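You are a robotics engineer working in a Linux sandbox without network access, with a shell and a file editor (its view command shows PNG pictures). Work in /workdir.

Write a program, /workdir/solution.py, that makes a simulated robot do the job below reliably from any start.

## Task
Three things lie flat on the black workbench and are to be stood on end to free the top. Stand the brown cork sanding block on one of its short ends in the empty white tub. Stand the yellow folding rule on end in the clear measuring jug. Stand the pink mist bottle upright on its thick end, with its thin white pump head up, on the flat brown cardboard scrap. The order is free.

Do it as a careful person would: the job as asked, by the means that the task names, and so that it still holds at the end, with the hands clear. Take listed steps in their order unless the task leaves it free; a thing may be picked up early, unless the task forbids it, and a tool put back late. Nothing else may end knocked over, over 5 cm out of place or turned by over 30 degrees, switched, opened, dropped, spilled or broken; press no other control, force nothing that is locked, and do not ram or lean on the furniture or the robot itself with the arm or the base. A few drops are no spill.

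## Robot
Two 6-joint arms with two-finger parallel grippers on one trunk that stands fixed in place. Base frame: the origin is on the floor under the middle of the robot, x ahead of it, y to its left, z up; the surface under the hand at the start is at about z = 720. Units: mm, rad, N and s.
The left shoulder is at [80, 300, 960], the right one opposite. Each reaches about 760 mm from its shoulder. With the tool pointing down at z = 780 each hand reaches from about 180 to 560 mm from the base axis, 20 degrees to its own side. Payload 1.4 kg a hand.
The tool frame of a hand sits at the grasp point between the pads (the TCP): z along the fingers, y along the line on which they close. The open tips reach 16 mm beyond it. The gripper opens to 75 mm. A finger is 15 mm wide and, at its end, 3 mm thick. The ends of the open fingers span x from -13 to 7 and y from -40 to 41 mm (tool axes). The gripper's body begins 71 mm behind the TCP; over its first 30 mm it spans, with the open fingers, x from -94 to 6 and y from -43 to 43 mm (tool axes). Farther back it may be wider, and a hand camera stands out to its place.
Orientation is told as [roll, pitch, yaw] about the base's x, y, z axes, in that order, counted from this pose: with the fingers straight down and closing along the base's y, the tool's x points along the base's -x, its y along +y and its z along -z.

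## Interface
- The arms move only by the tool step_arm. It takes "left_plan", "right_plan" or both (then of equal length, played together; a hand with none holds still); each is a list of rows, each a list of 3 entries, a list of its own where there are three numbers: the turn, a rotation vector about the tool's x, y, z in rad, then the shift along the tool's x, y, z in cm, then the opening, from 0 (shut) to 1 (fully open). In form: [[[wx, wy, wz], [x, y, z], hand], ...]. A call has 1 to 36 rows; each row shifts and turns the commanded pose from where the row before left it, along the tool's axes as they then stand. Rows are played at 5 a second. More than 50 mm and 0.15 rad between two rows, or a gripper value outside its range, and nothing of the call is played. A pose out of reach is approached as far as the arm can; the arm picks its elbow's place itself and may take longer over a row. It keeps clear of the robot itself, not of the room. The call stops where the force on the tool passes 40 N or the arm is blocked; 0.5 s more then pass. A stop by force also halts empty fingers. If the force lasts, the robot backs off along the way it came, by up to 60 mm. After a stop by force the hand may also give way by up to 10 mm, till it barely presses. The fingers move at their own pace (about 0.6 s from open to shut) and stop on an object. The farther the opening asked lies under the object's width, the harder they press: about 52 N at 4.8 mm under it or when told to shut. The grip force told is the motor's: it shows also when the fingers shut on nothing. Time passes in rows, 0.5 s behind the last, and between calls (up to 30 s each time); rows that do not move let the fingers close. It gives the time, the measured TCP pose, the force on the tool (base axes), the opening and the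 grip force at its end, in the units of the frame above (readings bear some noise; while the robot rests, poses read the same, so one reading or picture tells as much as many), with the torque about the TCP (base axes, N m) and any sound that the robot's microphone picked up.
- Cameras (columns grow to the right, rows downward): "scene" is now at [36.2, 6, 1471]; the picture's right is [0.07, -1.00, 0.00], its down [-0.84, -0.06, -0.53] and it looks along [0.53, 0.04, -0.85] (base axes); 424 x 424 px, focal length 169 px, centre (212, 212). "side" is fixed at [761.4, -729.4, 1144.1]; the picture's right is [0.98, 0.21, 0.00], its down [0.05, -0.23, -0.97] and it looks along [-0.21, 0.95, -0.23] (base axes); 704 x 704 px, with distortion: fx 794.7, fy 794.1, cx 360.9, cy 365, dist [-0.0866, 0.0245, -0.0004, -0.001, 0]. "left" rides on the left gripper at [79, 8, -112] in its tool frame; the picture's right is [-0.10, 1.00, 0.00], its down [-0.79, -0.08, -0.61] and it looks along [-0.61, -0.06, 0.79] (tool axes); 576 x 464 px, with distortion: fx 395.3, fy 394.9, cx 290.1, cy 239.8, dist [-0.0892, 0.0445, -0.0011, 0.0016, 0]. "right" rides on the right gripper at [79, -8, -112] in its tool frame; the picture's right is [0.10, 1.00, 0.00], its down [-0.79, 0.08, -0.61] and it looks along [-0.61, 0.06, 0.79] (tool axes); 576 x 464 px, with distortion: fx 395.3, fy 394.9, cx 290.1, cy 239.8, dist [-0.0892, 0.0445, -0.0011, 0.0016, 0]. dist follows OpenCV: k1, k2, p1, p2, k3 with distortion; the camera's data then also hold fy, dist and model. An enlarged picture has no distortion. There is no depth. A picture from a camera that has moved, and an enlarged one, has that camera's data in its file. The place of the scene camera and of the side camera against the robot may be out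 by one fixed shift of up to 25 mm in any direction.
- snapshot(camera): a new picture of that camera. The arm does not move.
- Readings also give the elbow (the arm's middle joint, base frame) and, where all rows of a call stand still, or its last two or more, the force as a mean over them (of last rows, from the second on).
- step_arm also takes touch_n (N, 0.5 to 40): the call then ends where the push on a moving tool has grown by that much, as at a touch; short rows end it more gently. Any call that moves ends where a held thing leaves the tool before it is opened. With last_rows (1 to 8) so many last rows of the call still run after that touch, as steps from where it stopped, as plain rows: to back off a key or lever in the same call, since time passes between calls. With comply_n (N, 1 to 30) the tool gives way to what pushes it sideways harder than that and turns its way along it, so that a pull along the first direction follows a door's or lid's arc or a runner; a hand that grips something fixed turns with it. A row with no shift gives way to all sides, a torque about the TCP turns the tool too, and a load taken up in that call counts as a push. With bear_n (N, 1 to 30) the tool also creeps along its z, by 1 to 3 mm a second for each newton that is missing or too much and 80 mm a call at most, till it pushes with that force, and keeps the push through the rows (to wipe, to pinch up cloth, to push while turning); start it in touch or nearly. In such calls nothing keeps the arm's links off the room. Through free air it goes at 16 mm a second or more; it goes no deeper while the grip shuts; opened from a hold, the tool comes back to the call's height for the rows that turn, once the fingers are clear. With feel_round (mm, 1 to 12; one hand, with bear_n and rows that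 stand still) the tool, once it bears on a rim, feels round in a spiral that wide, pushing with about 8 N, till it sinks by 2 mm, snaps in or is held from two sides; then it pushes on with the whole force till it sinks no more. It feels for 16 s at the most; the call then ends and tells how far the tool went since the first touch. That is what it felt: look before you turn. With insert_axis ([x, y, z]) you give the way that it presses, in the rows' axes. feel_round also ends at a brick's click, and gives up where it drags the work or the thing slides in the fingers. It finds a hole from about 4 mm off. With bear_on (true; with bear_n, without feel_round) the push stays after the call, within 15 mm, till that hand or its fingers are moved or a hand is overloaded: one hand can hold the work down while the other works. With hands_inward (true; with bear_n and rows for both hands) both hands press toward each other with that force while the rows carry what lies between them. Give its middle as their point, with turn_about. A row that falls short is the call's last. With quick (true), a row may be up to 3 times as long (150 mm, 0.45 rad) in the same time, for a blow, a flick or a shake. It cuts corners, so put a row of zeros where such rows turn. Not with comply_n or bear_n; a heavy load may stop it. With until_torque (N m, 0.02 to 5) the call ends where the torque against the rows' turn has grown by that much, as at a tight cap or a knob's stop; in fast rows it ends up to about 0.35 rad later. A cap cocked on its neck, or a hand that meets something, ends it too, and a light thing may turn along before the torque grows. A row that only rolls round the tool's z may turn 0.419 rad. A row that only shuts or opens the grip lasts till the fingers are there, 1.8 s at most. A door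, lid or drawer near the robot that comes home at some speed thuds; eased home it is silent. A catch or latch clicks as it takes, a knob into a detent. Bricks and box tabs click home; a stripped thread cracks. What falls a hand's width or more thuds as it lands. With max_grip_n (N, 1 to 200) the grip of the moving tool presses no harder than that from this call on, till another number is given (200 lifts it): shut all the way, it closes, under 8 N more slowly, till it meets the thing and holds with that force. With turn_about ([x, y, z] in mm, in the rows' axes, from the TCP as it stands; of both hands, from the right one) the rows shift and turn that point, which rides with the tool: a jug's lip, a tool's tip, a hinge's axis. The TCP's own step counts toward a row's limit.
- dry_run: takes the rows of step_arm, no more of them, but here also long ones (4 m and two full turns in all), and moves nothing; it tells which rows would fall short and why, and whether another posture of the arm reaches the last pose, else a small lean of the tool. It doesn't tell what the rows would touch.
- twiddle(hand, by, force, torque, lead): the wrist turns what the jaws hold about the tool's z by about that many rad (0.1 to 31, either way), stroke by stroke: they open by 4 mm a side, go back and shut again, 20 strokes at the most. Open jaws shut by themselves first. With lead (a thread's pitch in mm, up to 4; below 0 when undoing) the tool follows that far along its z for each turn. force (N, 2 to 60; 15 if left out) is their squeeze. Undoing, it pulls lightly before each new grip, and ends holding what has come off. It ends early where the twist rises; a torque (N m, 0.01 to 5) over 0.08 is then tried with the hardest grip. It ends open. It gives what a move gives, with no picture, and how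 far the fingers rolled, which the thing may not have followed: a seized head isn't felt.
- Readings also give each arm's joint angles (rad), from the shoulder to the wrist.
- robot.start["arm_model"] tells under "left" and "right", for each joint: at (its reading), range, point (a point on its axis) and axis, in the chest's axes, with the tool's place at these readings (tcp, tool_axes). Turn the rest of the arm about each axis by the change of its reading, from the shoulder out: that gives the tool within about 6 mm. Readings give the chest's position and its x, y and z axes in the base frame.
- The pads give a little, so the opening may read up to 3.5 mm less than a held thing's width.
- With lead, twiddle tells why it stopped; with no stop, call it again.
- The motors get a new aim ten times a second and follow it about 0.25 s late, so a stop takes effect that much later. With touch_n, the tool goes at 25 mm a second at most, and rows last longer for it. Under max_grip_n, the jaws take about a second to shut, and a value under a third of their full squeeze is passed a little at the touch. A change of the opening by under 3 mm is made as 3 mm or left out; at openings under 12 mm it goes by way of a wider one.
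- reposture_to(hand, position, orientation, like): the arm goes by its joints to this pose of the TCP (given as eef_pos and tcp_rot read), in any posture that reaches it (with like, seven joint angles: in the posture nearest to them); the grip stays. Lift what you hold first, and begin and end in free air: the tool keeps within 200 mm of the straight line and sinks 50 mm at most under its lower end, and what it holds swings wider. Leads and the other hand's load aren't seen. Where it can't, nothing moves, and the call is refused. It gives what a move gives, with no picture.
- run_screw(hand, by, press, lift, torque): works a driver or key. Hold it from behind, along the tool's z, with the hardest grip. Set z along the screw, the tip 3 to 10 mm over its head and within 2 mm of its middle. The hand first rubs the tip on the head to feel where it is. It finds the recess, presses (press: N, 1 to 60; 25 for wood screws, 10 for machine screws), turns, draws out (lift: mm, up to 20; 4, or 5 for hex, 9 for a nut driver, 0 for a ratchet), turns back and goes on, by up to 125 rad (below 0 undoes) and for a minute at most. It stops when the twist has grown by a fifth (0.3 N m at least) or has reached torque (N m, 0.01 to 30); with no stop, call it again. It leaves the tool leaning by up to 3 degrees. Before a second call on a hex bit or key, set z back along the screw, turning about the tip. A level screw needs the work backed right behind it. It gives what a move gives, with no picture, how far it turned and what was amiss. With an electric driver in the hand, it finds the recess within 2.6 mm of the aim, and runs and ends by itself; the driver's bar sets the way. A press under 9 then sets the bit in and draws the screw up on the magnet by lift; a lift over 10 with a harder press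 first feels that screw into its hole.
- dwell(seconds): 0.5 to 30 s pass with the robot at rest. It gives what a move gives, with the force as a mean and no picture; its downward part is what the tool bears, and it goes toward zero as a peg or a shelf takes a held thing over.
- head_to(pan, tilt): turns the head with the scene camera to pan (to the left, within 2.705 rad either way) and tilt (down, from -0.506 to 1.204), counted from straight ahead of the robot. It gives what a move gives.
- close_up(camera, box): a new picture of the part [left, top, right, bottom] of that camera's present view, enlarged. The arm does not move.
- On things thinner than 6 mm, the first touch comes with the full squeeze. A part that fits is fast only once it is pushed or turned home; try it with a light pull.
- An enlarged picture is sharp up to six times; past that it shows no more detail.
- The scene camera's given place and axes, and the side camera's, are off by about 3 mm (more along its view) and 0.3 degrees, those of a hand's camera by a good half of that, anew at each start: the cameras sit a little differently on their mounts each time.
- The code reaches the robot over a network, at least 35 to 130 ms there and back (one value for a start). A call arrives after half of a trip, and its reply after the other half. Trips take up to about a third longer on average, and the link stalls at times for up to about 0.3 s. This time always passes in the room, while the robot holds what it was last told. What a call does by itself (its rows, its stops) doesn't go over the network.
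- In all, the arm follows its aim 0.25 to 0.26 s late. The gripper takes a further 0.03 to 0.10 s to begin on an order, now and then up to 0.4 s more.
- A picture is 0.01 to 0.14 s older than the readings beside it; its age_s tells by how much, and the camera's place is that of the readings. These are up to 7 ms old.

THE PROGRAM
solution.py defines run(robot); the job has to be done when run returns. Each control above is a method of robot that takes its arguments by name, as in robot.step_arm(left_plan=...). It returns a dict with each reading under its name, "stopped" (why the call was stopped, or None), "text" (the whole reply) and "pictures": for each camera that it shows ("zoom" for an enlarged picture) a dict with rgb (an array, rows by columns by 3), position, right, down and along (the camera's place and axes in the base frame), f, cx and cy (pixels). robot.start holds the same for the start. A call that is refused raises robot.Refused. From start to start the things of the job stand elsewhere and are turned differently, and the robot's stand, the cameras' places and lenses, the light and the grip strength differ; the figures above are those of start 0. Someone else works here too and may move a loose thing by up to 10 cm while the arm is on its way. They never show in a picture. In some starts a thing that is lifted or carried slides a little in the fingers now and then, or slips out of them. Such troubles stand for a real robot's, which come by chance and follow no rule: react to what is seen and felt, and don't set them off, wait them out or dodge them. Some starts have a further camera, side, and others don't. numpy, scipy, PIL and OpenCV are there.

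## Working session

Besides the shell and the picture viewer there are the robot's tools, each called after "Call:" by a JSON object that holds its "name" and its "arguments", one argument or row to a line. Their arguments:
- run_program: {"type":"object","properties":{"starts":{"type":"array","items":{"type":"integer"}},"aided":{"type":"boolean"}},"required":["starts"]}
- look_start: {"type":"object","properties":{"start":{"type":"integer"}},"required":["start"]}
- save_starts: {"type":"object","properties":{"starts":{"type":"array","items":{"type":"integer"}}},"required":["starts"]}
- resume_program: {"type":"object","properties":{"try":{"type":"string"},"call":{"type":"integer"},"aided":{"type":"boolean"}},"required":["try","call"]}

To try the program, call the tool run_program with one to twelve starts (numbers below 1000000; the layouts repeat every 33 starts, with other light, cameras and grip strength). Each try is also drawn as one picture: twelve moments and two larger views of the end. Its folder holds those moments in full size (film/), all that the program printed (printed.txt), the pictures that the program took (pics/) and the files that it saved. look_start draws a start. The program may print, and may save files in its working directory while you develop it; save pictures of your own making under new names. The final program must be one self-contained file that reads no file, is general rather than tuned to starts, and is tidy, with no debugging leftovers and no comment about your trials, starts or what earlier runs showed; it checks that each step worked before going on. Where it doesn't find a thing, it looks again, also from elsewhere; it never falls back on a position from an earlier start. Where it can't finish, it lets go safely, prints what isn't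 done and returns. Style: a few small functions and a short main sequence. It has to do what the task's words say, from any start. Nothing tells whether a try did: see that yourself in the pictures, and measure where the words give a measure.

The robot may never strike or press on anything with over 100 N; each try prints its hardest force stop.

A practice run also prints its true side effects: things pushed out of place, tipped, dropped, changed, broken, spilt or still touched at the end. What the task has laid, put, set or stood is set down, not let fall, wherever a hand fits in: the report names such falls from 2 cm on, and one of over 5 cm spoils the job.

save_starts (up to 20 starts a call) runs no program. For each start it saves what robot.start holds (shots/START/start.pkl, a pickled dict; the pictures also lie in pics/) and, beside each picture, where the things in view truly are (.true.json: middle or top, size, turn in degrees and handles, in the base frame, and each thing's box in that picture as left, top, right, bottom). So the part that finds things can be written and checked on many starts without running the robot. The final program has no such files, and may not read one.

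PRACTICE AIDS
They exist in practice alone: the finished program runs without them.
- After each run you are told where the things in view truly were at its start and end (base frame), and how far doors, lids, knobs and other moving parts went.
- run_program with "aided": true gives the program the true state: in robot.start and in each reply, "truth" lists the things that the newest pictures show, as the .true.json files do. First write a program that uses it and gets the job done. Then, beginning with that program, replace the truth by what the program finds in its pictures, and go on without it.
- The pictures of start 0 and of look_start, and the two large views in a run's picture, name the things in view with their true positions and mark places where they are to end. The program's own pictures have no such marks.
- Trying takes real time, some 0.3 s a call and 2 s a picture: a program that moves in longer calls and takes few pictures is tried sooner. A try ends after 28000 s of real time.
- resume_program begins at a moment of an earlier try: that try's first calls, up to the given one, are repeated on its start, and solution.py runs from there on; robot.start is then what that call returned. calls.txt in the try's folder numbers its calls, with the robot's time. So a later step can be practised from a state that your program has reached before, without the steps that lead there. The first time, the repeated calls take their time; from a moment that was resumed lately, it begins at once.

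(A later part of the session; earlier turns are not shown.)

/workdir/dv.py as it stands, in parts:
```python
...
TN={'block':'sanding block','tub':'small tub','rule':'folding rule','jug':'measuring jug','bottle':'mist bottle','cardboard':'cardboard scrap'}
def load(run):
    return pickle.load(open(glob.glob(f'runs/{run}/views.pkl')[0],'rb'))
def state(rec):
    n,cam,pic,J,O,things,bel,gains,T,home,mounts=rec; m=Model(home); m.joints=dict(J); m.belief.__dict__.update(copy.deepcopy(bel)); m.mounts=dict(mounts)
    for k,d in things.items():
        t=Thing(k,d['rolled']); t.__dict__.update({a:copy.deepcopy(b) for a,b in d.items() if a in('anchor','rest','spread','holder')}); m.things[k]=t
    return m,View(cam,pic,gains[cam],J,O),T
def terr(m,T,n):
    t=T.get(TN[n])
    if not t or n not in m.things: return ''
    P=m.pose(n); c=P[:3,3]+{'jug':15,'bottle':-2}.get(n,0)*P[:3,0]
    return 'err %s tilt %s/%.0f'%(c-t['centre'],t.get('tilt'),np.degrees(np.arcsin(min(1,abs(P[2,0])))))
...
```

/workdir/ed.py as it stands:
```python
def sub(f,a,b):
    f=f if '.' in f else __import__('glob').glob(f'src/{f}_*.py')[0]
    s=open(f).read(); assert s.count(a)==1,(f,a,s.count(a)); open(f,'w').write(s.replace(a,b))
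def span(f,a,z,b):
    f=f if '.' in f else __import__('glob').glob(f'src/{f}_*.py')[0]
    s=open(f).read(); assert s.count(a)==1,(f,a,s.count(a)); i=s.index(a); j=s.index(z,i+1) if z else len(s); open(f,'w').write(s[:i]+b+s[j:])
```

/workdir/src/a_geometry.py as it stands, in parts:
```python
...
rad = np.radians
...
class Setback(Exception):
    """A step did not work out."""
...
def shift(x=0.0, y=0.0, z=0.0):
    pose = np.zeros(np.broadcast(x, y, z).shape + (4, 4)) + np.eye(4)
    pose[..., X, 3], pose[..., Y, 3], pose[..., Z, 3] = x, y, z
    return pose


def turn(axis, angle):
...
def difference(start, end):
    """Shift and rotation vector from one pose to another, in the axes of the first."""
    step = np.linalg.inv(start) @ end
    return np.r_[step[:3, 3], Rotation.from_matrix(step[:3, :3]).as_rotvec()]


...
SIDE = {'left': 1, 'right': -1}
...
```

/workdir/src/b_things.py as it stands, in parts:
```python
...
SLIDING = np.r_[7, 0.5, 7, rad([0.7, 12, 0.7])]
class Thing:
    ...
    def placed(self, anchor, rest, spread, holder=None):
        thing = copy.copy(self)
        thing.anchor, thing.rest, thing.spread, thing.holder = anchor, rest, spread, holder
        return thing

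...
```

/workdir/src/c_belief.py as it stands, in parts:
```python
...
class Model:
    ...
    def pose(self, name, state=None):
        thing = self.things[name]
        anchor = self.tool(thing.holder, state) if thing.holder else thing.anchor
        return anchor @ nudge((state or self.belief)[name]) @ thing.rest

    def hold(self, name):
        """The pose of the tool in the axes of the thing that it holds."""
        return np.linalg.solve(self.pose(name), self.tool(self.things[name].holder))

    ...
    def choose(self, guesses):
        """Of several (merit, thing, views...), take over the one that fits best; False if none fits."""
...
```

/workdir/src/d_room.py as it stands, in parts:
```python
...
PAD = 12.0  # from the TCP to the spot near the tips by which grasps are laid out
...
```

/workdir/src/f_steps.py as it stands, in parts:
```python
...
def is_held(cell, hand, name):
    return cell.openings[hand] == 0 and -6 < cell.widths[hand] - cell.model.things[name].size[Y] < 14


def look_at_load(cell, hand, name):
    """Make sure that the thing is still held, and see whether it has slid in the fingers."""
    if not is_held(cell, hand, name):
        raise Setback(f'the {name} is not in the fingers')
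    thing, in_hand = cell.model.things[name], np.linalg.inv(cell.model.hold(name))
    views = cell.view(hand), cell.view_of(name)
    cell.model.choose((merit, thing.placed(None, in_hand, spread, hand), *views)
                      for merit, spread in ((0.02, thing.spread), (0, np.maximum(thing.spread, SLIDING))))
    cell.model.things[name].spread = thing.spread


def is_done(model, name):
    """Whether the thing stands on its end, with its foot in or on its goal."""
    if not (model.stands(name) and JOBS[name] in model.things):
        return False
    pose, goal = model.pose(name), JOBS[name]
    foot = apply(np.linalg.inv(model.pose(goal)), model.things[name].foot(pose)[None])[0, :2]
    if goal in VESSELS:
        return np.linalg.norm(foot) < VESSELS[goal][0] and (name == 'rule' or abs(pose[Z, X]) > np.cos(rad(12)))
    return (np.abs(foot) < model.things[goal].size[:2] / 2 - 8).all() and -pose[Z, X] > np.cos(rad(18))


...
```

Call:
{"name": "run_program", "arguments": {
  "starts": [145,178,129,138,132,134,135,137],
  "aided": true
}}

```text
start 145: the program ran to its end; ended at 410 s after 294 calls; force stops 0; side effects: none; picture: runs/019_start145/film.png
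truly, at the start (base frame, mm): sanding block middle [607.0, 35.0, 735.0], turned 27.0 degrees; small tub middle [769.0, -64.0, 770.0], turned 124.0 degrees; folding rule middle [655.0, 375.0, 737.0], turned -110.0 degrees; measuring jug middle [793.0, 154.0, 792.0], turned 167.0 degrees; mist bottle middle [450.0, -4.0, 737.0], turned 0.0 degrees; cardboard scrap middle [487.0, 159.0, 722.0], turned -176.0 degrees; lid middle [545.0, -390.0, 768.0], turned -90.0 degrees; waxing sponge middle [550.0, -290.0, 735.0]; body butter jar middle [545.0, -390.0, 745.0], turned -90.0 degrees; lid middle [545.0, -500.0, 864.0], turned -90.0 degrees; tin of wax middle [555.0, -180.0, 740.0], turned -90.0 degrees; hair spray can middle [545.0, -500.0, 797.0], turned -90.0 degrees; mist button middle [450.0, -86.0, 737.0], slid to -0.0 (shut 0.0, open 5.0); comb middle [635.0, -290.0, 722.0], turned -85.0 degrees; pump head middle [450.0, -18.0, 737.0], turned 0.0 degrees; spray cleaner trigger middle [725.0, -200.0, 900.0], turned to -0.0 degrees (shut 0.0, open 20.0)
truly, at the end (base frame, mm): sanding block middle [769.0, -70.0, 779.0], turned -93.0 degrees; small tub middle [768.0, -65.0, 770.0], turned 123.0 degrees; folding rule middle [788.0, 158.0, 841.0], turned 162.0 degrees; measuring jug middle [793.0, 154.0, 792.0], turned 167.0 degrees; mist bottle middle [487.0, 153.0, 778.0], turned 138.0 degrees; cardboard scrap middle [487.0, 159.0, 722.0], turned -176.0 degrees; lid middle [545.0, -500.0, 864.0], turned -90.0 degrees; hair spray can middle [545.0, -500.0, 797.0], turned -90.0 degrees; lid middle [545.0, -390.0, 768.0], turned -90.0 degrees; body butter jar middle [545.0, -390.0, 745.0], turned -90.0 degrees; lid middle [635.0, -515.0, 794.0], turned -90.0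 degrees; waxing sponge middle [550.0, -290.0, 735.0]
truly, parts that move: mist button slides from 0 (shut) to 5 (open) mm: -0 at the start, -0 to -0 on the way, -0 at the end; spray cleaner trigger turns from 0 (shut) to 20 (open) degrees: -0 at the start, -0 to -0 on the way, -0 at the end; plywood drawer slides from 0 (shut) to 190 (open) mm: 0 at the start, 0 to 0 on the way, 0 at the end
advance: the block is not under the hand
advance: the left arm did not get through (stopped in row 8 (left hand): the held thing left the tool; the commanded pose is now the measured one)
advance: the right arm did not get through (stopped in row 8 (right hand): the held thing left the tool; the commanded pose is now the measured one)

start 178: the program ran to its end; ended at 385 s after 279 calls; force stops 0; side effects: none; picture: runs/019_start178/film.png
truly, at the start (base frame, mm): sanding block middle [607.0, 35.0, 735.0], turned 27.0 degrees; small tub middle [769.0, -64.0, 770.0], turned 124.0 degrees; folding rule middle [655.0, 375.0, 737.0], turned -110.0 degrees; measuring jug middle [793.0, 154.0, 792.0], turned 167.0 degrees; mist bottle middle [450.0, -4.0, 737.0], turned 0.0 degrees; cardboard scrap middle [487.0, 159.0, 722.0], turned -176.0 degrees; lid middle [545.0, -390.0, 768.0], turned -90.0 degrees; waxing sponge middle [550.0, -290.0, 735.0]; body butter jar middle [545.0, -390.0, 745.0], turned -90.0 degrees; tin of wax middle [555.0, -180.0, 740.0], turned -90.0 degrees; lid middle [545.0, -500.0, 864.0], turned -90.0 degrees; hair spray can middle [545.0, -500.0, 797.0], turned -90.0 degrees; mist button middle [450.0, -86.0, 737.0], slid to -0.0 (shut 0.0, open 5.0); comb middle [635.0, -290.0, 722.0], turned -85.0 degrees; pump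 head middle [450.0, -18.0, 737.0], turned 0.0 degrees; spray cleaner trigger middle [725.0, -200.0, 900.0], turned to -0.0 degrees (shut 0.0, open 20.0)
truly, at the end (base frame, mm): sanding block middle [772.0, -64.0, 779.0], turned -100.0 degrees; small tub middle [769.0, -64.0, 770.0], turned 124.0 degrees; folding rule middle [789.0, 157.0, 841.0], turned -16.0 degrees; measuring jug middle [793.0, 154.0, 792.0], turned 167.0 degrees; mist bottle middle [489.0, 157.0, 778.0], turned 139.0 degrees; cardboard scrap middle [487.0, 159.0, 722.0], turned -176.0 degrees; lid middle [545.0, -500.0, 864.0], turned -90.0 degrees; hair spray can middle [545.0, -500.0, 797.0], turned -90.0 degrees; lid middle [545.0, -390.0, 768.0], turned -90.0 degrees; body butter jar middle [545.0, -390.0, 745.0], turned -90.0 degrees; lid middle [635.0, -515.0, 794.0], turned -90.0 degrees; waxing sponge middle [550.0, -290.0, 735.0]
truly, parts that move: mist button slides from 0 (shut) to 5 (open) mm: -0 at the start, -0 to -0 on the way, -0 at the end; spray cleaner trigger turns from 0 (shut) to 20 (open) degrees: -0 at the start, -0 to -0 on the way, -0 at the end; plywood drawer slides from 0 (shut) to 190 (open) mm: 0 at the start, 0 to 0 on the way, 0 at the end
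advance: the block is not under the hand
advance: the left arm did not get through (stopped in row 7 (left hand): the held thing left the tool; the commanded pose is now the measured one)

start 129: the program ran to its end; ended at 495 s after 373 calls; force stops 0; side effects: none; picture: runs/019_start129/film.png
truly, at the start (base frame, mm): sanding block middle [584.0, 75.0, 735.0], turned 163.0 degrees; small tub middle [768.0, -82.0, 770.0], turned 3.0 degrees; folding rule middle [676.0, 347.0, 737.0], turned -114.0 degrees; measuring jug middle [785.0, 121.0, 792.0], turned -21.0 degrees; mist bottle middle [450.0, -4.0, 737.0], turned 0.0 degrees; cardboard scrap middle [507.0, 311.0, 722.0], turned 139.0 degrees; lid middle [545.0, -390.0, 768.0], turned -90.0 degrees; waxing sponge middle [550.0, -290.0, 735.0]; body butter jar middle [545.0, -390.0, 745.0], turned -90.0 degrees; tin of wax middle [555.0, -180.0, 740.0], turned -90.0 degrees; lid middle [545.0, -500.0, 864.0], turned -90.0 degrees; mist button middle [450.0, -86.0, 737.0], slid to -0.0 (shut 0.0, open 5.0); hair spray can middle [545.0, -500.0, 797.0], turned -90.0 degrees; pump head middle [450.0, -18.0, 737.0], turned 0.0 degrees; comb middle [635.0, -290.0, 722.0], turned -85.0 degrees; lid middle [635.0, -515.0, 794.0], turned -90.0 degrees
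truly, at the end (base frame, mm): sanding block middle [769.0, -78.0, 779.0], turned 139.0 degrees; small tub middle [771.0, -77.0, 770.0], turned -3.0 degrees; folding rule middle [765.0, 129.0, 841.0], turned -11.0 degrees; measuring jug middle [785.0, 121.0, 792.0], turned -21.0 degrees; mist bottle middle [508.0, 310.0, 778.0], turned 141.0 degrees; cardboard scrap middle [507.0, 311.0, 722.0], turned 139.0 degrees; mist button middle [508.0, 310.0, 860.0], slid to -0.0 (shut 0.0, open 5.0); lid middle [545.0, -500.0, 864.0], turned -90.0 degrees; pump head middle [508.0, 310.0, 792.0], turned 141.0 degrees; hair spray can middle [545.0, -500.0, 797.0], turned -90.0 degrees; lid middle [545.0, -390.0, 768.0], turned -90.0 degrees; body butter jar middle [545.0, -390.0, 745.0], turned -90.0 degrees
truly, parts that move: mist button slides from 0 (shut) to 5 (open) mm: -0 at the start, -0 to -0 on the way, -0 at the end; spray cleaner trigger turns from 0 (shut) to 20 (open) degrees: -0 at the start, -0 to -0 on the way, -0 at the end; plywood drawer slides from 0 (shut) to 190 (open) mm: 0 at the start, 0 to 0 on the way, 0 at the end
advance: the block does not come to rest
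advance: the left arm did not get through (stopped in row 7 (left hand): the held thing left the tool; the commanded pose is now the measured one)

start 138: the program ran to its end; ended at 277 s after 201 calls; force stops 0; side effects: none; picture: runs/019_start138/film.png
truly, at the start (base frame, mm): sanding block middle [641.0, 99.0, 735.0], turned 90.0 degrees; small tub middle [670.0, -104.0, 770.0], turned -36.0 degrees; folding rule middle [602.0, 367.0, 737.0], turned -66.0 degrees; measuring jug middle [783.0, 133.0, 792.0], turned 4.0 degrees; mist bottle middle [400.0, -54.0, 737.0], turned 0.0 degrees; cardboard scrap middle [476.0, 189.0, 722.0], turned 41.0 degrees; waxing sponge middle [500.0, -340.0, 735.0]; tin of wax middle [505.0, -230.0, 740.0], turned -90.0 degrees; lid middle [495.0, -440.0, 768.0], turned -90.0 degrees; mist button middle [400.0, -136.0, 737.0], slid to -0.0 (shut 0.0, open 5.0); body butter jar middle [495.0, -440.0, 745.0], turned -90.0 degrees; pump head middle [400.0, -68.0, 737.0], turned 0.0 degrees; comb middle [585.0, -340.0, 722.0], turned -85.0 degrees; lid middle [495.0, -550.0, 864.0], turned -90.0 degrees; spray cleaner trigger middle [675.0, -250.0, 900.0], turned to -0.0 degrees (shut 0.0, open 20.0); hair spray can middle [495.0, -550.0, 797.0], turned -90.0 degrees
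truly, at the end (base frame, mm): sanding block middle [676.0, -103.0, 779.0], turned -50.0 degrees; small tub middle [670.0, -104.0, 770.0], turned -36.0 degrees; folding rule middle [772.0, 130.0, 841.0], turned 171.0 degrees; measuring jug middle [783.0, 133.0, 792.0], turned 4.0 degrees; mist bottle middle [477.0, 187.0, 778.0], turned 140.0 degrees; cardboard scrap middle [476.0, 189.0, 722.0], turned 41.0 degrees; lid middle [495.0, -550.0, 864.0], turned -90.0 degrees; hair spray can middle [495.0, -550.0, 797.0], turned -90.0 degrees; lid middle [495.0, -440.0, 768.0], turned -90.0 degrees; body butter jar middle [495.0, -440.0, 745.0], turned -90.0 degrees; waxing sponge middle [500.0, -340.0, 735.0]; mist button middle [477.0, 187.0, 860.0], slid to -0.0 (shut 0.0, open 5.0); lid middle [585.0, -565.0, 794.0], turned -90.0 degrees; pump head middle [477.0, 187.0, 792.0], turned 140.0 degrees; oil dropper bottle middle [585.0, -565.0, 760.0], turned -90.0 degrees; small scrubbing brush middle [495.0, 743.0, 737.0], turned 2.0 degrees
truly, parts that move: mist button slides from 0 (shut) to 5 (open) mm: -0 at the start, -0 to -0 on the way, -0 at the end; spray cleaner trigger turns from 0 (shut) to 20 (open) degrees: -0 at the start, -0 to -0 on the way, -0 at the end; plywood drawer slides from 0 (shut) to 190 (open) mm: 0 at the start, 0 to 0 on the way, 0 at the end

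start 132: the program ran to its end; ended at 282 s after 212 calls; force stops 0; side effects: none; picture: runs/019_start132/film.png
truly, at the start (base frame, mm): sanding block middle [449.0, 31.0, 735.0], turned 167.0 degrees; small tub middle [717.0, -102.0, 770.0], turned -69.0 degrees; folding rule middle [578.0, 289.0, 737.0], turned -56.0 degrees; measuring jug middle [771.0, 84.0, 792.0], turned 72.0 degrees; mist bottle middle [350.0, -54.0, 737.0], turned 0.0 degrees; cardboard scrap middle [419.0, 292.0, 722.0], turned -18.0 degrees; waxing sponge middle [450.0, -340.0, 735.0]; tin of wax middle [455.0, -230.0, 740.0], turned -90.0 degrees; lid middle [445.0, -440.0, 768.0], turned -90.0 degrees; body butter jar middle [445.0, -440.0, 745.0], turned -90.0 degrees; comb middle [535.0, -340.0, 722.0], turned -85.0 degrees; mist button middle [350.0, -136.0, 737.0], slid to -0.0 (shut 0.0, open 5.0); spray cleaner trigger middle [625.0, -250.0, 900.0], turned to -0.0 degrees (shut 0.0, open 20.0); pump head middle [350.0, -68.0, 737.0], turned 0.0 degrees; spray cleaner middle [630.0, -280.0, 832.0], turned -80.0 degrees; lid middle [445.0, -550.0, 864.0], turned -90.0 degrees
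truly, at the end (base frame, mm): sanding block middle [720.0, -104.0, 779.0], turned 104.0 degrees; small tub middle [717.0, -102.0, 770.0], turned -69.0 degrees; folding rule middle [758.0, 77.0, 841.0], turned -93.0 degrees; measuring jug middle [771.0, 84.0, 792.0], turned 72.0 degrees; mist bottle middle [421.0, 290.0, 778.0], turned 148.0 degrees; cardboard scrap middle [419.0, 292.0, 722.0], turned -18.0 degrees; lid middle [445.0, -550.0, 864.0], turned -90.0 degrees; hair spray can middle [445.0, -550.0, 797.0], turned -90.0 degrees; lid middle [445.0, -440.0, 768.0], turned -90.0 degrees; mist button middle [421.0, 290.0, 860.0], slid to -0.0 (shut 0.0, open 5.0); pump head middle [421.0, 290.0, 792.0], turned 148.0 degrees; body butter jar middle [445.0, -440.0, 745.0], turned -90.0 degrees; lid middle [535.0, -565.0, 794.0], turned -90.0 degrees; waxing sponge middle [450.0, -340.0, 735.0]; oil dropper bottle middle [535.0, -565.0, 760.0], turned -90.0 degrees; small scrubbing brush middle [445.0, 743.0, 737.0], turned 2.0 degrees
truly, parts that move: mist button slides from 0 (shut) to 5 (open) mm: -0 at the start, -0 to -0 on the way, -0 at the end; spray cleaner trigger turns from 0 (shut) to 20 (open) degrees: -0 at the start, -0 to -0 on the way, -0 at the end; plywood drawer slides from 0 (shut) to 190 (open) mm: 0 at the start, 0 to 0 on the way, 0 at the end
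advance: the block is not under the hand

start 134: the program ran to its end; ended at 324 s after 228 calls; force stops 0; side effects: none; picture: runs/019_start134/film.png
truly, at the start (base frame, mm): sanding block middle [568.0, 98.0, 735.0], turned 39.0 degrees; small tub middle [749.0, -63.0, 770.0], turned 8.0 degrees; folding rule middle [573.0, 333.0, 737.0], turned 91.0 degrees; measuring jug middle [734.0, 70.0, 792.0], turned 180.0 degrees; mist bottle middle [400.0, -4.0, 737.0], turned 0.0 degrees; cardboard scrap middle [458.0, 334.0, 722.0], turned -158.0 degrees; lid middle [495.0, -390.0, 768.0], turned -90.0 degrees; waxing sponge middle [500.0, -290.0, 735.0]; body butter jar middle [495.0, -390.0, 745.0], turned -90.0 degrees; tin of wax middle [505.0, -180.0, 740.0], turned -90.0 degrees; lid middle [495.0, -500.0, 864.0], turned -90.0 degrees; hair spray can middle [495.0, -500.0, 797.0], turned -90.0 degrees; comb middle [585.0, -290.0, 722.0], turned -85.0 degrees; mist button middle [400.0, -86.0, 737.0], slid to -0.0 (shut 0.0, open 5.0); pump head middle [400.0, -18.0, 737.0], turned 0.0 degrees; spray cleaner trigger middle [675.0, -200.0, 900.0], turned to -0.0 degrees (shut 0.0, open 20.0)
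truly, at the end (base frame, mm): sanding block middle [754.0, -62.0, 779.0], turned 179.0 degrees; small tub middle [749.0, -63.0, 770.0], turned 8.0 degrees; folding rule middle [754.0, 74.0, 841.0], turned -39.0 degrees; measuring jug middle [734.0, 70.0, 792.0], turned 180.0 degrees; mist bottle middle [459.0, 334.0, 778.0], turned 45.0 degrees; cardboard scrap middle [460.0, 333.0, 722.0], turned -158.0 degrees; lid middle [495.0, -500.0, 864.0], turned -90.0 degrees; mist button middle [459.0, 334.0, 860.0], slid to -0.0 (shut 0.0, open 5.0); pump head middle [459.0, 334.0, 792.0], turned 45.0 degrees; hair spray can middle [495.0, -500.0, 797.0], turned -90.0 degrees; lid middle [495.0, -390.0, 768.0], turned -90.0 degrees; body butter jar middle [495.0, -390.0, 745.0], turned -90.0 degrees; lid middle [585.0, -515.0, 794.0], turned -90.0 degrees; waxing sponge middle [500.0, -290.0, 735.0]; oil dropper bottle middle [585.0, -515.0, 760.0], turned -90.0 degrees
truly, parts that move: mist button slides from 0 (shut) to 5 (open) mm: -0 at the start, -0 to -0 on the way, -0 at the end; spray cleaner trigger turns from 0 (shut) to 20 (open) degrees: -0 at the start, -0 to -0 on the way, -0 at the end
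advance: the left arm did not get through (stopped in row 8 (left hand): the held thing left the tool; the commanded pose is now the measured one)

start 135: the program ran to its end; ended at 333 s after 236 calls; force stops 0; side effects: none; picture: runs/019_start135/film.png
truly, at the start (base frame, mm): sanding block middle [524.0, 50.0, 735.0], turned -143.0 degrees; small tub middle [734.0, -93.0, 770.0], turned 92.0 degrees; folding rule middle [601.0, 319.0, 737.0], turned -112.0 degrees; measuring jug middle [722.0, 72.0, 792.0], turned 12.0 degrees; mist bottle middle [400.0, -54.0, 737.0], turned 0.0 degrees; cardboard scrap middle [475.0, 235.0, 722.0], turned -106.0 degrees; waxing sponge middle [500.0, -340.0, 735.0]; tin of wax middle [505.0, -230.0, 740.0], turned -90.0 degrees; lid middle [495.0, -440.0, 768.0], turned -90.0 degrees; mist button middle [400.0, -136.0, 737.0], slid to -0.0 (shut 0.0, open 5.0); body butter jar middle [495.0, -440.0, 745.0], turned -90.0 degrees; pump head middle [400.0, -68.0, 737.0], turned 0.0 degrees; comb middle [585.0, -340.0, 722.0], turned -85.0 degrees; lid middle [495.0, -550.0, 864.0], turned -90.0 degrees; spray cleaner trigger middle [675.0, -250.0, 900.0], turned to -0.0 degrees (shut 0.0, open 20.0); hair spray can middle [495.0, -550.0, 797.0], turned -90.0 degrees
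truly, at the end (base frame, mm): sanding block middle [733.0, -93.0, 779.0], turned 72.0 degrees; small tub middle [733.0, -93.0, 770.0], turned 93.0 degrees; folding rule middle [714.0, 70.0, 841.0], turned 23.0 degrees; measuring jug middle [722.0, 72.0, 792.0], turned 12.0 degrees; mist bottle middle [470.0, 233.0, 778.0], turned 143.0 degrees; cardboard scrap middle [475.0, 235.0, 722.0], turned -106.0 degrees; lid middle [495.0, -550.0, 864.0], turned -90.0 degrees; hair spray can middle [495.0, -550.0, 797.0], turned -90.0 degrees; lid middle [495.0, -440.0, 768.0], turned -90.0 degrees; body butter jar middle [495.0, -440.0, 745.0], turned -90.0 degrees; mist button middle [470.0, 234.0, 860.0], slid to -0.0 (shut 0.0, open 5.0); pump head middle [470.0, 234.0, 792.0], turned 143.0 degrees; waxing sponge middle [500.0, -340.0, 735.0]; lid middle [585.0, -565.0, 794.0], turned -90.0 degrees; oil dropper bottle middle [585.0, -565.0, 760.0], turned -90.0 degrees; small scrubbing brush middle [495.0, 743.0, 737.0], turned 2.0 degrees
truly, parts that move: mist button slides from 0 (shut) to 5 (open) mm: -0 at the start, -0 to -0 on the way, -0 at the end; spray cleaner trigger turns from 0 (shut) to 20 (open) degrees: -0 at the start, -0 to -0 on the way, -0 at the end
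advance: the left arm did not get through (stopped in row 7 (left hand): the held thing left the tool; the commanded pose is now the measured one)
advance: the block is not under the hand

start 137: the program ran to its end; ended at 398 s after 291 calls; force stops 0; side effects: none; picture: runs/019_start137/film.png
truly, at the start (base frame, mm): sanding block middle [480.0, 63.0, 735.0], turned 93.0 degrees; small tub middle [661.0, -40.0, 770.0], turned -110.0 degrees; folding rule middle [604.0, 428.0, 737.0], turned 157.0 degrees; measuring jug middle [654.0, 253.0, 792.0], turned 88.0 degrees; mist bottle middle [400.0, -4.0, 737.0], turned 0.0 degrees; cardboard scrap middle [457.0, 282.0, 722.0], turned 156.0 degrees; lid middle [495.0, -390.0, 768.0], turned -90.0 degrees; waxing sponge middle [500.0, -290.0, 735.0]; body butter jar middle [495.0, -390.0, 745.0], turned -90.0 degrees; tin of wax middle [505.0, -180.0, 740.0], turned -90.0 degrees; lid middle [495.0, -500.0, 864.0], turned -90.0 degrees; hair spray can middle [495.0, -500.0, 797.0], turned -90.0 degrees; comb middle [585.0, -290.0, 722.0], turned -85.0 degrees; mist button middle [400.0, -86.0, 737.0], slid to -0.0 (shut 0.0, open 5.0); pump head middle [400.0, -18.0, 737.0], turned 0.0 degrees; spray cleaner trigger middle [675.0, -200.0, 900.0], turned to -0.0 degrees (shut 0.0, open 20.0)
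truly, at the end (base frame, mm): sanding block middle [669.0, -38.0, 779.0], turned -86.0 degrees; small tub middle [661.0, -40.0, 770.0], turned -110.0 degrees; folding rule middle [659.0, 237.0, 841.0], turned 144.0 degrees; measuring jug middle [654.0, 253.0, 792.0], turned 88.0 degrees; mist bottle middle [459.0, 281.0, 778.0], turned 145.0 degrees; cardboard scrap middle [457.0, 282.0, 722.0], turned 156.0 degrees; lid middle [495.0, -500.0, 864.0], turned -90.0 degrees; hair spray can middle [495.0, -500.0, 797.0], turned -90.0 degrees; mist button middle [459.0, 281.0, 860.0], slid to -0.0 (shut 0.0, open 5.0); lid middle [495.0, -390.0, 768.0], turned -90.0 degrees; pump head middle [459.0, 281.0, 792.0], turned 145.0 degrees; body butter jar middle [495.0, -390.0, 745.0], turned -90.0 degrees; lid middle [585.0, -515.0, 794.0], turned -90.0 degrees; waxing sponge middle [500.0, -290.0, 735.0]; oil dropper bottle middle [585.0, -515.0, 760.0], turned -90.0 degrees
truly, parts that move: mist button slides from 0 (shut) to 5 (open) mm: -0 at the start, -0 to -0 on the way, -0 at the end; spray cleaner trigger turns from 0 (shut) to 20 (open) degrees: -0 at the start, -0 to -0 on the way, -0 at the end; plywood drawer slides from 0 (shut) to 190 (open) mm: 0 at the start, 0 to 0 on the way, 0 at the end
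advance: there is no way to set the block down
advance: the left arm did not get through (stopped in row 8 (left hand): the held thing left the tool; the commanded pose is now the measured one)
```

```bash
cd /workdir; python an.py 019 | grep -v -E "STOPPED|not under the hand|find .* True|track .* moved q(1|0.9)" | sed 's/np.float64//g; s/did not get through.*held thing/../'; grep -E "descend|carry end|try .* block" runs/019_start129/log.txt | sed 's/  */ /g' | sed -n '9,40p' | cut -c1-250
```

```text
== 019_start129  bl:l*3.1 bl:r1.7 bl:r1.9 ru:l*1.7 ru:l0.1 bo:l*1.4 bo:l*1.4 bo:l0.2
    [96 p47] descend 85.7 lag z [2.3 3.6 4.7 16.7] err [-29.9 -1.3 -5.7] tilt 133/79
    [107 p51] descend 85.7 lag z [-2.8 5.4 4.8 17.3] err [-30.2 -0.5 -5.5] tilt 133/80
    [119 p55] descend 80.0 lag z [-7.3 3.4 2.6 15.3 26.8] err [-29.7 1.3 -7.2] tilt 135/78
    [120 p55] TRUTH small tub [779.0, -79.0, 777.0] -> [772.0, -77.0, 770.0] -2.0 0
    [120 p55] SETBACK the block does not come to rest
    [130 p55] descend 6.2 lag z [-0.5 10.7 13.1 1. 1.4 2.7 6.5] err [1.9 -7.8 8.2] tilt 1/2
    [174 p70] TRUTH sanding block [761.0, -78.0, 782.0] -> [770.0, -77.0, 779.0] -173.0 90
    [283 p111] SETBACK the left arm .. left the tool; the commanded pose is now the measure
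== 019_start132  bl:l*1.7 bl:r*1.7 bl:r0.5 ru:l0.7 bo:r0.7
    [33 p20] fit scene block NO q0.42 s2 err [-0.2 -8.5 -0. ] tilt 0/0
    [33 p20] fit scene block NO q0.42 s2 err [-0.2 -8.5 -0. ] tilt 0/0
    [34 p20] TRUTH sanding block [449.0, 31.0, 735.0] -> [454.0, -49.0, 735.0] 166.0 0
== 019_start134  bl:l*1.9 bl:r0.6 ru:l0.6 bo:l*1.5 bo:l0.3
    [153 p61] TRUTH folding rule [749.0, 75.0, 843.0] -> [754.0, 74.0, 842.0] 141.0 90
    [178 p72] SETBACK the left arm .. left the tool; the commanded pose is now the measured
== 019_start135  bl:l*1.7 bl:l*1.7 bl:l*1.7 bl:r0.5 ru:l0.0 bo:r0.3
    [45 p22] SETBACK the left arm .. left the tool; the commanded pose is now the measured 
    [57 p28] TRUTH sanding block [523.0, 48.0, 735.0] -> [440.0, 70.0, 735.0] -144.0 0
    [189 p75] TRUTH folding rule [711.0, 71.0, 842.0] -> [716.0, 69.0, 842.0] -20.0 89
== 019_start137  bl:l0.6 bl:l0.7 ru:l*1.3 ru:l*1.3 ru:l0.0 bo:r*1.3 bo:r0.1
    [45 p24] SETBACK there is no way to set the block down
    [52 p24] TRUTH sanding block [490.0, 52.0, 756.0] -> [490.0, 47.0, 735.0] 92.0 0
    [115 p47] SETBACK the left arm .. left the tool; the commanded pose is now the measured
    [206 p84] TRUTH folding rule [654.0, 237.0, 842.0] -> [661.0, 236.0, 842.0] 174.0 89
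    [283 p118] TRUTH mist bottle [454.0, 273.0, 780.0] -> [459.0, 281.0, 778.0] 145.0 0
== 019_start138  bl:l*3.1 bl:r0.3 ru:l0.5 bo:r0.4
== 019_start145  bl:l*3.6 bl:l*4.3 bl:r1.5 ru:l*2.8 ru:l1.1 ru:l0.6 bo:r0.7 bo:r0.9
    [34 p20] TRUTH sanding block [607.0, 35.0, 735.0] -> [677.0, 87.0, 735.0] 28.0 0
    [115 p53] descend 5.6 lag z [-7.4 8.7 1.2 0. -1.8 -2.3 -2. -0.3 0.5 0.5 0.9 1.2 5. 8.6] err [4.5 3.9 2.3] tilt 100/80
    [118 p55] TRUTH sanding block [764.0, -67.0, 784.0] -> [770.0, -68.0, 779.0] -158.0 90
    [151 p69] descend 8.9 lag z [0.1 1.6 3.9 6.1] err [0.5 -4.9 5.1] tilt 3/1
    [154 p71] TRUTH folding rule [543.0, 366.0, 743.0] -> [544.0, 366.0, 737.0] -105.0 0
    [175 p79] SETBACK the left arm .. left the tool; the commanded pose is now the measured
    [245 p105] SETBACK the right arm .. left the tool; the commanded pose is now the measu
== 019_start178  bl:l*3.5 bl:r*2.6 bl:r1.5 ru:l*2.7 ru:l*2.4 ru:l0.9 bo:r0.8
    [34 p20] TRUTH sanding block [607.0, 35.0, 735.0] -> [555.0, -34.0, 735.0] 24.0 0
    [113 p51] TRUTH sanding block [764.0, -65.0, 782.0] -> [772.0, -63.0, 779.0] 9.0 90
    [139 p61] SOUND heard: thud
    [139 p61] SETBACK the left arm .. left the tool; the commanded pose is now the measured
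[54 p30] try left block ok q0.90 s0 err [-2.2 -3.4 3.8] tilt 1/0 [ 0. 0.1 -0.4 0.3 0.4 -0.1]
[54 p30] try scene block NO q0.00 s0 err [-2.2 -3.4 3.8] tilt 1/0 [ 0. 0.1 -0.4 0.3 0.4 -0.1]
[54 p30] try left block ok q0.90 s0 err [-2.2 -3.3 3.9] tilt 1/0 [ 0.1 0.1 -0.5 0.3 0.4 -0.1]
[54 p30] try scene block NO q0.00 s0 err [-2.2 -3.3 3.9] tilt 1/0 [ 0.1 0.1 -0.5 0.3 0.4 -0.1]
[56 p32] carry end [334.8 -60.4 740.8] q [-53. 47. 90. 18. -10. 22.] fix [-0.9 1.4 -0.8]
[62 p32] descend 5.2 lag z [-1.3 0.8 0.4 1.5 5.2] xy [1 2 1 1 1] F [0.9, -1.3, 2.6] err [-3. -3.7 4.5] tilt 1/0
[85 p43] try right block ok q0.98 s1 err [ 1. 0.6 -0.7] tilt 4/0 [ 0.4 0.2 0.3 -0.3 0. 0.6]
[85 p43] try scene block ok q0.99 s1 err [ 0.7 0.4 -1.1] tilt 4/0 [ 0.3 0.2 0.4 -0.2 0. 0.6]
[85 p43] try right block ok q0.98 s1 err [ 1. 0.6 -0.7] tilt 4/0 [ 0.3 0.2 0.3 -0.3 0.1 0.6]
[85 p43] try scene block ok q1.00 s1 err [ 0.7 0.4 -1.2] tilt 4/0 [ 0.3 0.2 0.5 -0.2 0.2 0.6]
[89 p45] try right block NO q0.54 s17 err [-29.8 -2. -3.4] tilt 129/83 [ 0. 0. 0. -0. 0. 0.]
[89 p45] try scene block NO q0.00 s0 err [-29.8 -2. -3.4] tilt 129/83 [ 0. 0. 0. -0. 0. 0.]
[89 p45] try right block NO q0.57 s26 err [-29.8 -2. -3.4] tilt 129/83 [ 0. 0. 0. -0. 0. 0.]
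[89 p45] try scene block NO q0.00 s0 err [-29.8 -2. -3.4] tilt 129/83 [ 0. 0. 0. -0. 0. 0.]
[91 p47] carry end [748.3 -85. 833.7] q [ 20. 15. 38. -9. -12. -0.] fix [ 1.6 -2.9 2.7]
[96 p47] descend 85.7 lag z [ 2.3 3.6 4.7 16.7] xy [1 1 1 4] F [-4.2, -0.6, 2.1] err [-29.9 -1.3 -5.7] tilt 133/79
[100 p49] try right block NO q0.50 s16 err [-30. -0.8 -2.1] tilt 129/83 [ 0. 0. 0. -0. 0. 0.]
[100 p49] try scene block NO q0.00 s0 err [-30. -0.8 -2.1] tilt 129/83 [ 0. 0. 0. -0. 0. 0.]
[100 p49] try right block NO q0.54 s25 err [-30. -0.8 -2.1] tilt 129/83 [ 0. 0. 0. -0. 0. 0.]
[100 p49] try scene block NO q0.00 s0 err [-30. -0.8 -2.1] tilt 129/83 [ 0. 0. 0. -0. 0. 0.]
[102 p51] carry end [748.2 -85. 833.6] q [ 20. 15. 39. -9. -12. -0.] fix [0.6 0.6 8.3]
[107 p51] descend 85.7 lag z [-2.8 5.4 4.8 17.3] xy [1 1 1 3] F [0.4, -0.1, 1.4] err [-30.2 -0.5 -5.5] tilt 133/80
[111 p53] try right block NO q0.49 s15 err [-29.8 -0.4 -2. ] tilt 129/83 [ 0. 0. 0. -0. 0. 0.]
[111 p53] try scene block NO q0.00 s0 err [-29.8 -0.4 -2. ] tilt 129/83 [ 0. 0. 0. -0. 0. 0.]
[111 p53] try right block NO q0.55 s25 err [-29.8 -0.4 -2. ] tilt 129/83 [ 0. 0. 0. -0. 0. 0.]
[111 p53] try scene block NO q0.00 s0 err [-29.8 -0.4 -2. ] tilt 129/83 [ 0. 0. 0. -0. 0. 0.]
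[113 p55] carry end [748.1 -85. 833.6] q [ 20. 15. 39. -10. -12. -0.] fix [1.3 1. 8.2]
[119 p55] descend 80.0 lag z [-7.3 3.4 2.6 15.3 26.8] xy [1 1 0 3 7] F [-5.4, -2.0, 1.9] err [-29.7 1.3 -7.2] tilt 135/78
[130 p55] descend 6.2 lag z [-0.5 10.7 13.1 1. 1.4 2.7 6.5] xy [1 6 6 2 3 3 3] F [0.1, -1.1, 8.0] err [ 1.9 -7.8 8.2] tilt 1/2
[150 p64] try right block ok q0.98 s0 err [ 1. 1. -0.5] tilt 3/0 [-0. 0.1 -0. 0. -0. -0. ]
[150 p64] try scene block ok q0.99 s1 err [ 0.8 0.9 -0.9] tilt 3/0 [-0. 0.1 0.1 0. -0. -0. ]
[150 p64] try right block ok q0.98 s0 err [ 1. 1. -0.5] tilt 3/0 [ 0. 0.1 -0.1 0. -0.1 -0. ]
```

```bash
cd /workdir && python dv.py 019_start129 42 43 44 45 019_start137 23 24; grep -E "^\[(4[0-9]|5[0-2]|2[5-8][0-9]) " runs/019_start137/log.txt | grep -v glide | sed 's/  */ /g' | cut -c1-190; grep -E "PLAN block|grip block" runs/019_start129/log.txt
```

```text
[42 p22] grip block width 61.1
[45 p24] try left block NO q0.50 s13 err [ 0.1 -4.9 28.1] tilt 29/0 [ 0. 0. -0. -0. 0. 0.]
[45 p24] try scene block NO q0.31 s24 err [ 0.1 -4.9 28.1] tilt 29/0 [ 0. 0. -0. -0. 0. 0.]
[45 p24] try left block ok q1.00 s11 err [ 0.5 -1. -0.3] tilt 29/29 [ 3. 0.1 7.1 -0.8 -29.7 1. ]
[45 p24] try scene block ok q1.00 s2 err [-0.5 -1.2 -1.3] tilt 29/29 [ 2.6 0.1 7.7 -1. -29.3 0.9]
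[45 p24] SETBACK there is no way to set the block down
[51 p24] descend -4.2 lag z [-0.4 9.7 17.5] xy [ 1 5 12] F [-3.3, 0.5, 4.6] err [-1.1 0. -2.8] tilt 24/26
[52 p24] TRUTH sanding block [490.0, 52.0, 756.0] -> [490.0, 47.0, 735.0] 92.0 0
[250 p104] fit scene block ok q0.94 s0 err [ 3.4 -5.1 -0.5] tilt 90/83 
[251 p105] fit scene rule ok q0.84 s0 err [-0.8 -1.6 0.5] tilt 90/90 
[251 p105] PLAN bottle right direct a25 b0 u-30 c0.15 [420.6 1.6]
[255 p108] track right bottle seen q0.93 s2 err [-1. -1.8 0. ] tilt 90/0
[257 p109] track right bottle seen q0.93 s3 err [-1.2 -1.6 0.1] tilt 90/0
[265 p110] grip bottle width 34.5
[268 p112] try right bottle ok q0.93 s2 err [-0.3 -2.1 1. ] tilt 89/1 [ 1. -0. -0.6 0.3 0.2 -0.7]
[268 p112] try scene bottle NO q0.00 s0 err [-0.3 -2.1 1. ] tilt 89/1 [ 1. -0. -0.6 0.3 0.2 -0.7]
[268 p112] try right bottle ok q0.91 s1 err [-0. -2.3 1.7] tilt 89/1 [ 1.7 -0.1 -1.3 0.3 -0.2 -0.6]
[268 p112] try scene bottle NO q0.00 s0 err [-0. -2.3 1.7] tilt 89/1 [ 1.7 -0.1 -1.3 0.3 -0.2 -0.6]
[272 p114] try right bottle ok q0.85 s15 err [-4.9 1. 5.1] tilt 10/88 [ 2.5 0.7 5.1 0.4 -2.3 0.1]
[272 p114] try scene bottle NO q0.00 s0 err [-4.9 1. 5.1] tilt 10/88 [ 2.5 0.7 5.1 0.4 -2.3 0.1]
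[272 p114] try right bottle ok q0.70 s2 err [-4.7 1.2 10.8] tilt 10/82 [-1.3 0.5 0.3 -0. -7.9 0.5]
[272 p114] try scene bottle NO q0.00 s0 err [-4.7 1.2 10.8] tilt 10/82 [-1.3 0.5 0.3 -0. -7.9 0.5]
[274 p116] carry end [449.1 269.8 811.4] q [55. 21. 43. 6. -1. 2.] fix [-2.3 -0.7 2. ]
[280 p116] descend 7.4 lag z [-5. -2.1 -0.8 3.1 7.1] xy [2 2 1 1 2] F [-0.8, -1.4, -0.9] err [-3.7 2. 5.6] tilt 9/89
[283 p118] TRUTH mist bottle [454.0, 273.0, 780.0] -> [459.0, 281.0, 778.0] 145.0 0
[289 p121] fit scene block ok q0.94 s0 err [ 3.5 -5. -0.6] tilt 90/83 
[29 p17] PLAN block left fetch a-20 b0 u20 c3.10 [583.7  77. ]
[41 p22] grip block width 61.2
[69 p36] PLAN block right direct a20 b0 u-47 c1.77 [343.3 -77. ]
[82 p41] grip block width 61.0
[135 p57] PLAN block right direct a20 b0 u-47 c1.93 [338.9 -62.8]
[147 p62] grip block width 61.0
```

View /workdir/m.png

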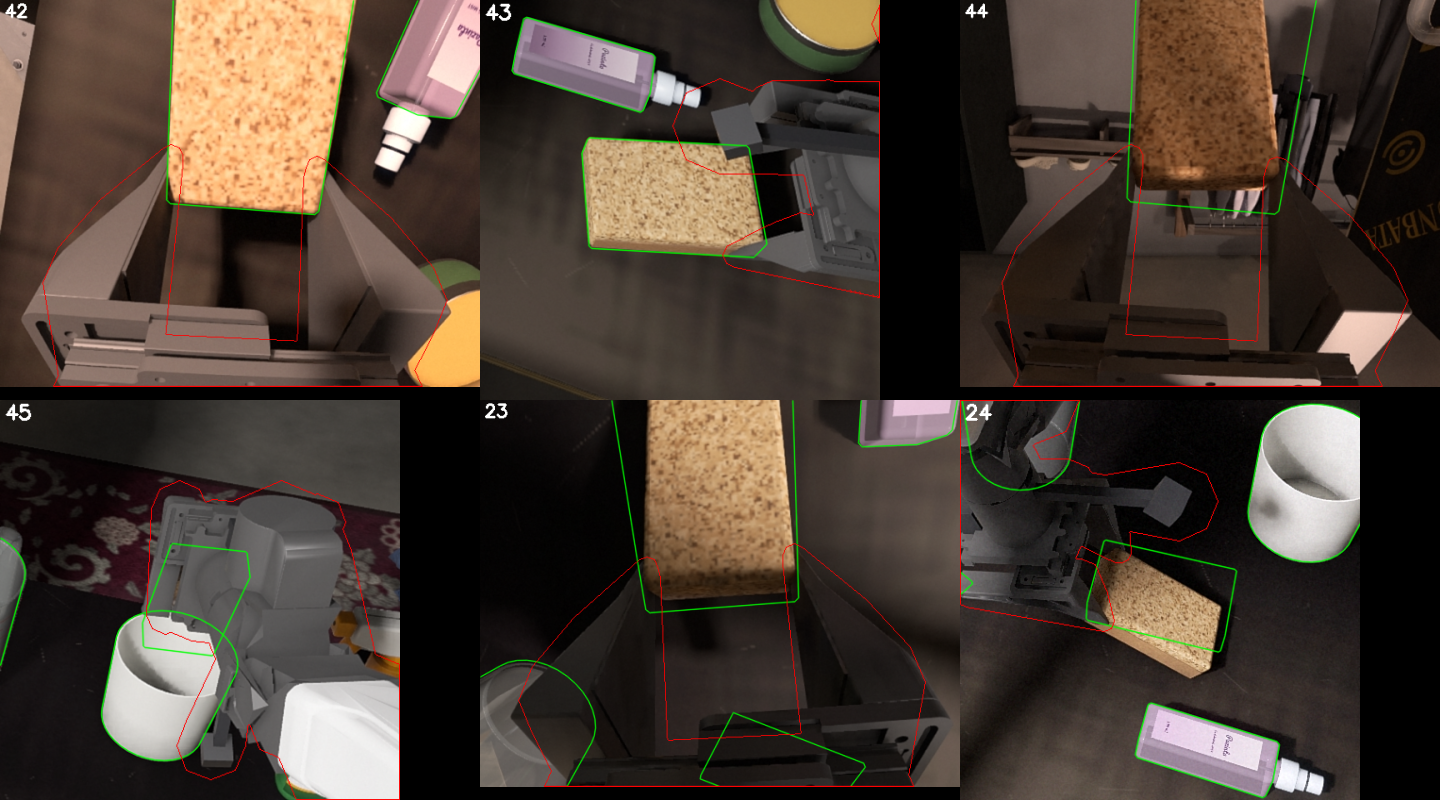

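```bash
cd /workdir && python - <<'EOF'
from ed import *
span('f','def look_at_load(','def is_done(','''def look_at_load(cell, hand, name):
    """Make sure that the thing is still held, and see whether it has slid or swung in the fingers."""
    if not is_held(cell, hand, name):
        raise Setback(f'the {name} is not in the fingers')
    thing, in_hand = cell.model.things[name], np.linalg.inv(cell.model.hold(name))
    views, loose = (cell.view(hand), cell.view_of(name)), np.maximum(thing.spread, SLIDING)
    guesses = [(0.02, thing.placed(None, in_hand, thing.spread, hand), *views)]
    for swing in rad(np.arange(-45, 46, 15)):
        swung = shift(z=PAD) @ turn(Y, swing) @ shift(z=-PAD) @ in_hand
        guesses.append((-abs(swing) / 10, thing.placed(None, swung, loose, hand), *views))
    if not cell.model.choose(guesses):
        raise Setback(f'the {name} cannot be made out in the fingers')
    cell.model.things[name].spread = thing.spread


''')
EOF
cat > t_load.py <<'EOF'
from dv import *
import os
exec(os.environ.get('PATCH',''))
class Fake:
    def __init__(s,m,v1,v2): s.model=m; s.v=(v1,v2); s.openings={h:0 for h in SIDE}; s.widths=v1.openings
    def view(s,h): return s.v[0]
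    def view_of(s,n): return s.v[1]
def tilt(m,n):
    return np.degrees(np.arcsin(min(1,abs(m.pose(n)[2,0]))))
tot=0; ts=[]
for run in sorted(sum((glob.glob(f'runs/{a}*') for a in sys.argv[1:]),[])):
    try: V=load(run[5:])
    except Exception: continue
    for i in range(len(V)-1):
        held=[(n,d['holder']) for n,d in V[i][5].items() if d['holder']]
        if not held or V[i][1]!=held[0][1] or V[i+1][1]!='scene': continue
        n,h=held[0]; m,v1,T=state(V[i]); _,v2,T=state(V[i+1]); t0=time.time(); before=m.pose(n).copy(); hb=m.hold(n)
        try: look_at_load(Fake(m,v1,v2),h,n); ok=True
        except Setback as e: ok=False
        ts.append(time.time()-t0); tot+=1
        t=T.get(TN[n]); tt=t.get('tilt',0); tt=abs(90-tt) if n=='bottle' else tt; tt=90-abs(90-tt); tt=tt if not m.things[n].rolled else tilt(m,n)
        e=m.pose(n)[:3,3]-t['centre']; sw=np.degrees(difference(hb,m.hold(n))[4])
        if not ok or abs(tt-tilt(m,n))>4.5 or np.abs(e).max()>9 or abs(sw)>5: print(run[5:],i+1,n,'ok' if ok else 'UNSEEN','swing %.0f'%sw,terr(m,T,n),flush=True)
print(tot,np.mean(ts))
EOF
(OMP_NUM_THREADS=1 python t_load.py 014 015 016 > p1.txt 2>&1 &); OMP_NUM_THREADS=1 timeout 570 python t_load.py 017 019 > p2.txt 2>&1; cat p1.txt p2.txt
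```

```text
014_start18 62 rule ok swing 4 err [ 2.3  0.9 -0.4] tilt 23/4
014_start20 54 rule ok swing -1 err [-0.1  1.8  1.9] tilt 16/0
014_start21 73 rule ok swing -0 err [ 2.3 -1.4  0.3] tilt 17/0
014_start22 60 rule ok swing -0 err [0.1 0.1 0.3] tilt 11/0
014_start30 58 rule ok swing 0 err [ 3.5 -3.2  2.4] tilt 11/1
014_start30 132 bottle ok swing 6 err [ 2.4 -1.3  2.4] tilt 7/83
015_start107 25 block ok swing 10 err [-0.   1.2 -0.2] tilt 11/11
015_start107 60 rule ok swing 6 err [ 1.7 -0.  -1. ] tilt 102/78
015_start108 86 rule ok swing 6 err [-0.9 -3.7  2.3] tilt 102/78
015_start13 60 rule ok swing -0 err [-0.1  0.4  0.4] tilt 12/0
015_start18 44 block ok swing 22 err [-1.7  0.8  2.1] tilt 25/25
015_start18 69 rule ok swing -1 err [ 3.6  0.3 -1.4] tilt 23/0
015_start30 23 block ok swing 37 err [-5.2 -0.2 40.7] tilt 23/40
015_start30 40 block ok swing 9 err [ 6.6 -2.  -0. ] tilt 98/82
015_start30 106 rule ok swing 2 err [-2.4  3.9 -2.7] tilt 16/2
015_start30 142 bottle ok swing 5 err [ 3.6 -2.9  4. ] tilt 85/6
016_start111 60 rule ok swing -0 err [ 0.5 -1.5 -0.9] tilt 12/0
017_start116 23 block ok swing -7 err [ 6.1 -1.3  6.5] tilt 3/5
017_start116 64 rule ok swing -0 err [1.9 0.  1.2] tilt 21/0
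017_start116 66 rule ok swing 1 err [-2.   0.4  9. ] tilt 2/1
017_start117 29 block ok swing -15 err [-0.1  0.7 -7.8] tilt 2/15
017_start117 58 rule ok swing -0 err [ 3.9  2.6 -1. ] tilt 23/0
017_start117 60 rule ok swing 7 err [ 0.1 -0.5  1.8] tilt 8/8
017_start119 58 rule ok swing -1 err [ 1.7  0.1 -0.4] tilt 19/0
017_start120 54 rule ok swing 0 err [-0.3 -2.2  0.4] tilt 19/1
017_start120 89 bottle ok swing 0 err [-9.1  6.  10.5] tilt 2/89
017_start121 60 rule ok swing 0 err [ 2.6 -1.1 -0.6] tilt 12/1
019_start129 44 block ok swing 42 err [8.7 0.8 6.9] tilt 129/41
019_start129 48 block ok swing 42 err [8.5 1.5 8. ] tilt 129/41
019_start129 52 block ok swing 41 err [8.8 2.  7.9] tilt 129/42
019_start129 79 rule ok swing -0 err [ 2.  -0.8  2.3] tilt 12/0
019_start137 23 block ok swing 30 err [-0.5 -1.2 -1.3] tilt 29/29
019_start137 59 rule ok swing -6 err [-1.5 -2.1  1.3] tilt 7/6
019_start137 113 bottle ok swing 9 err [-4.4  1.6  5.4] tilt 10/82
019_start145 64 rule ok swing -1 err [ 0.4 -1.5  2.8] tilt 17/0
019_start145 66 rule ok swing 1 err [ 0.2 -4.9  5.3] tilt 6/1
019_start178 60 rule ok swing -0 err [-0.3 -1.4 -0.5] tilt 17/0
019_start178 71 rule ok swing 1 err [1.5 2.2 1.3] tilt 172/2
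173 1.4798384815282215
```

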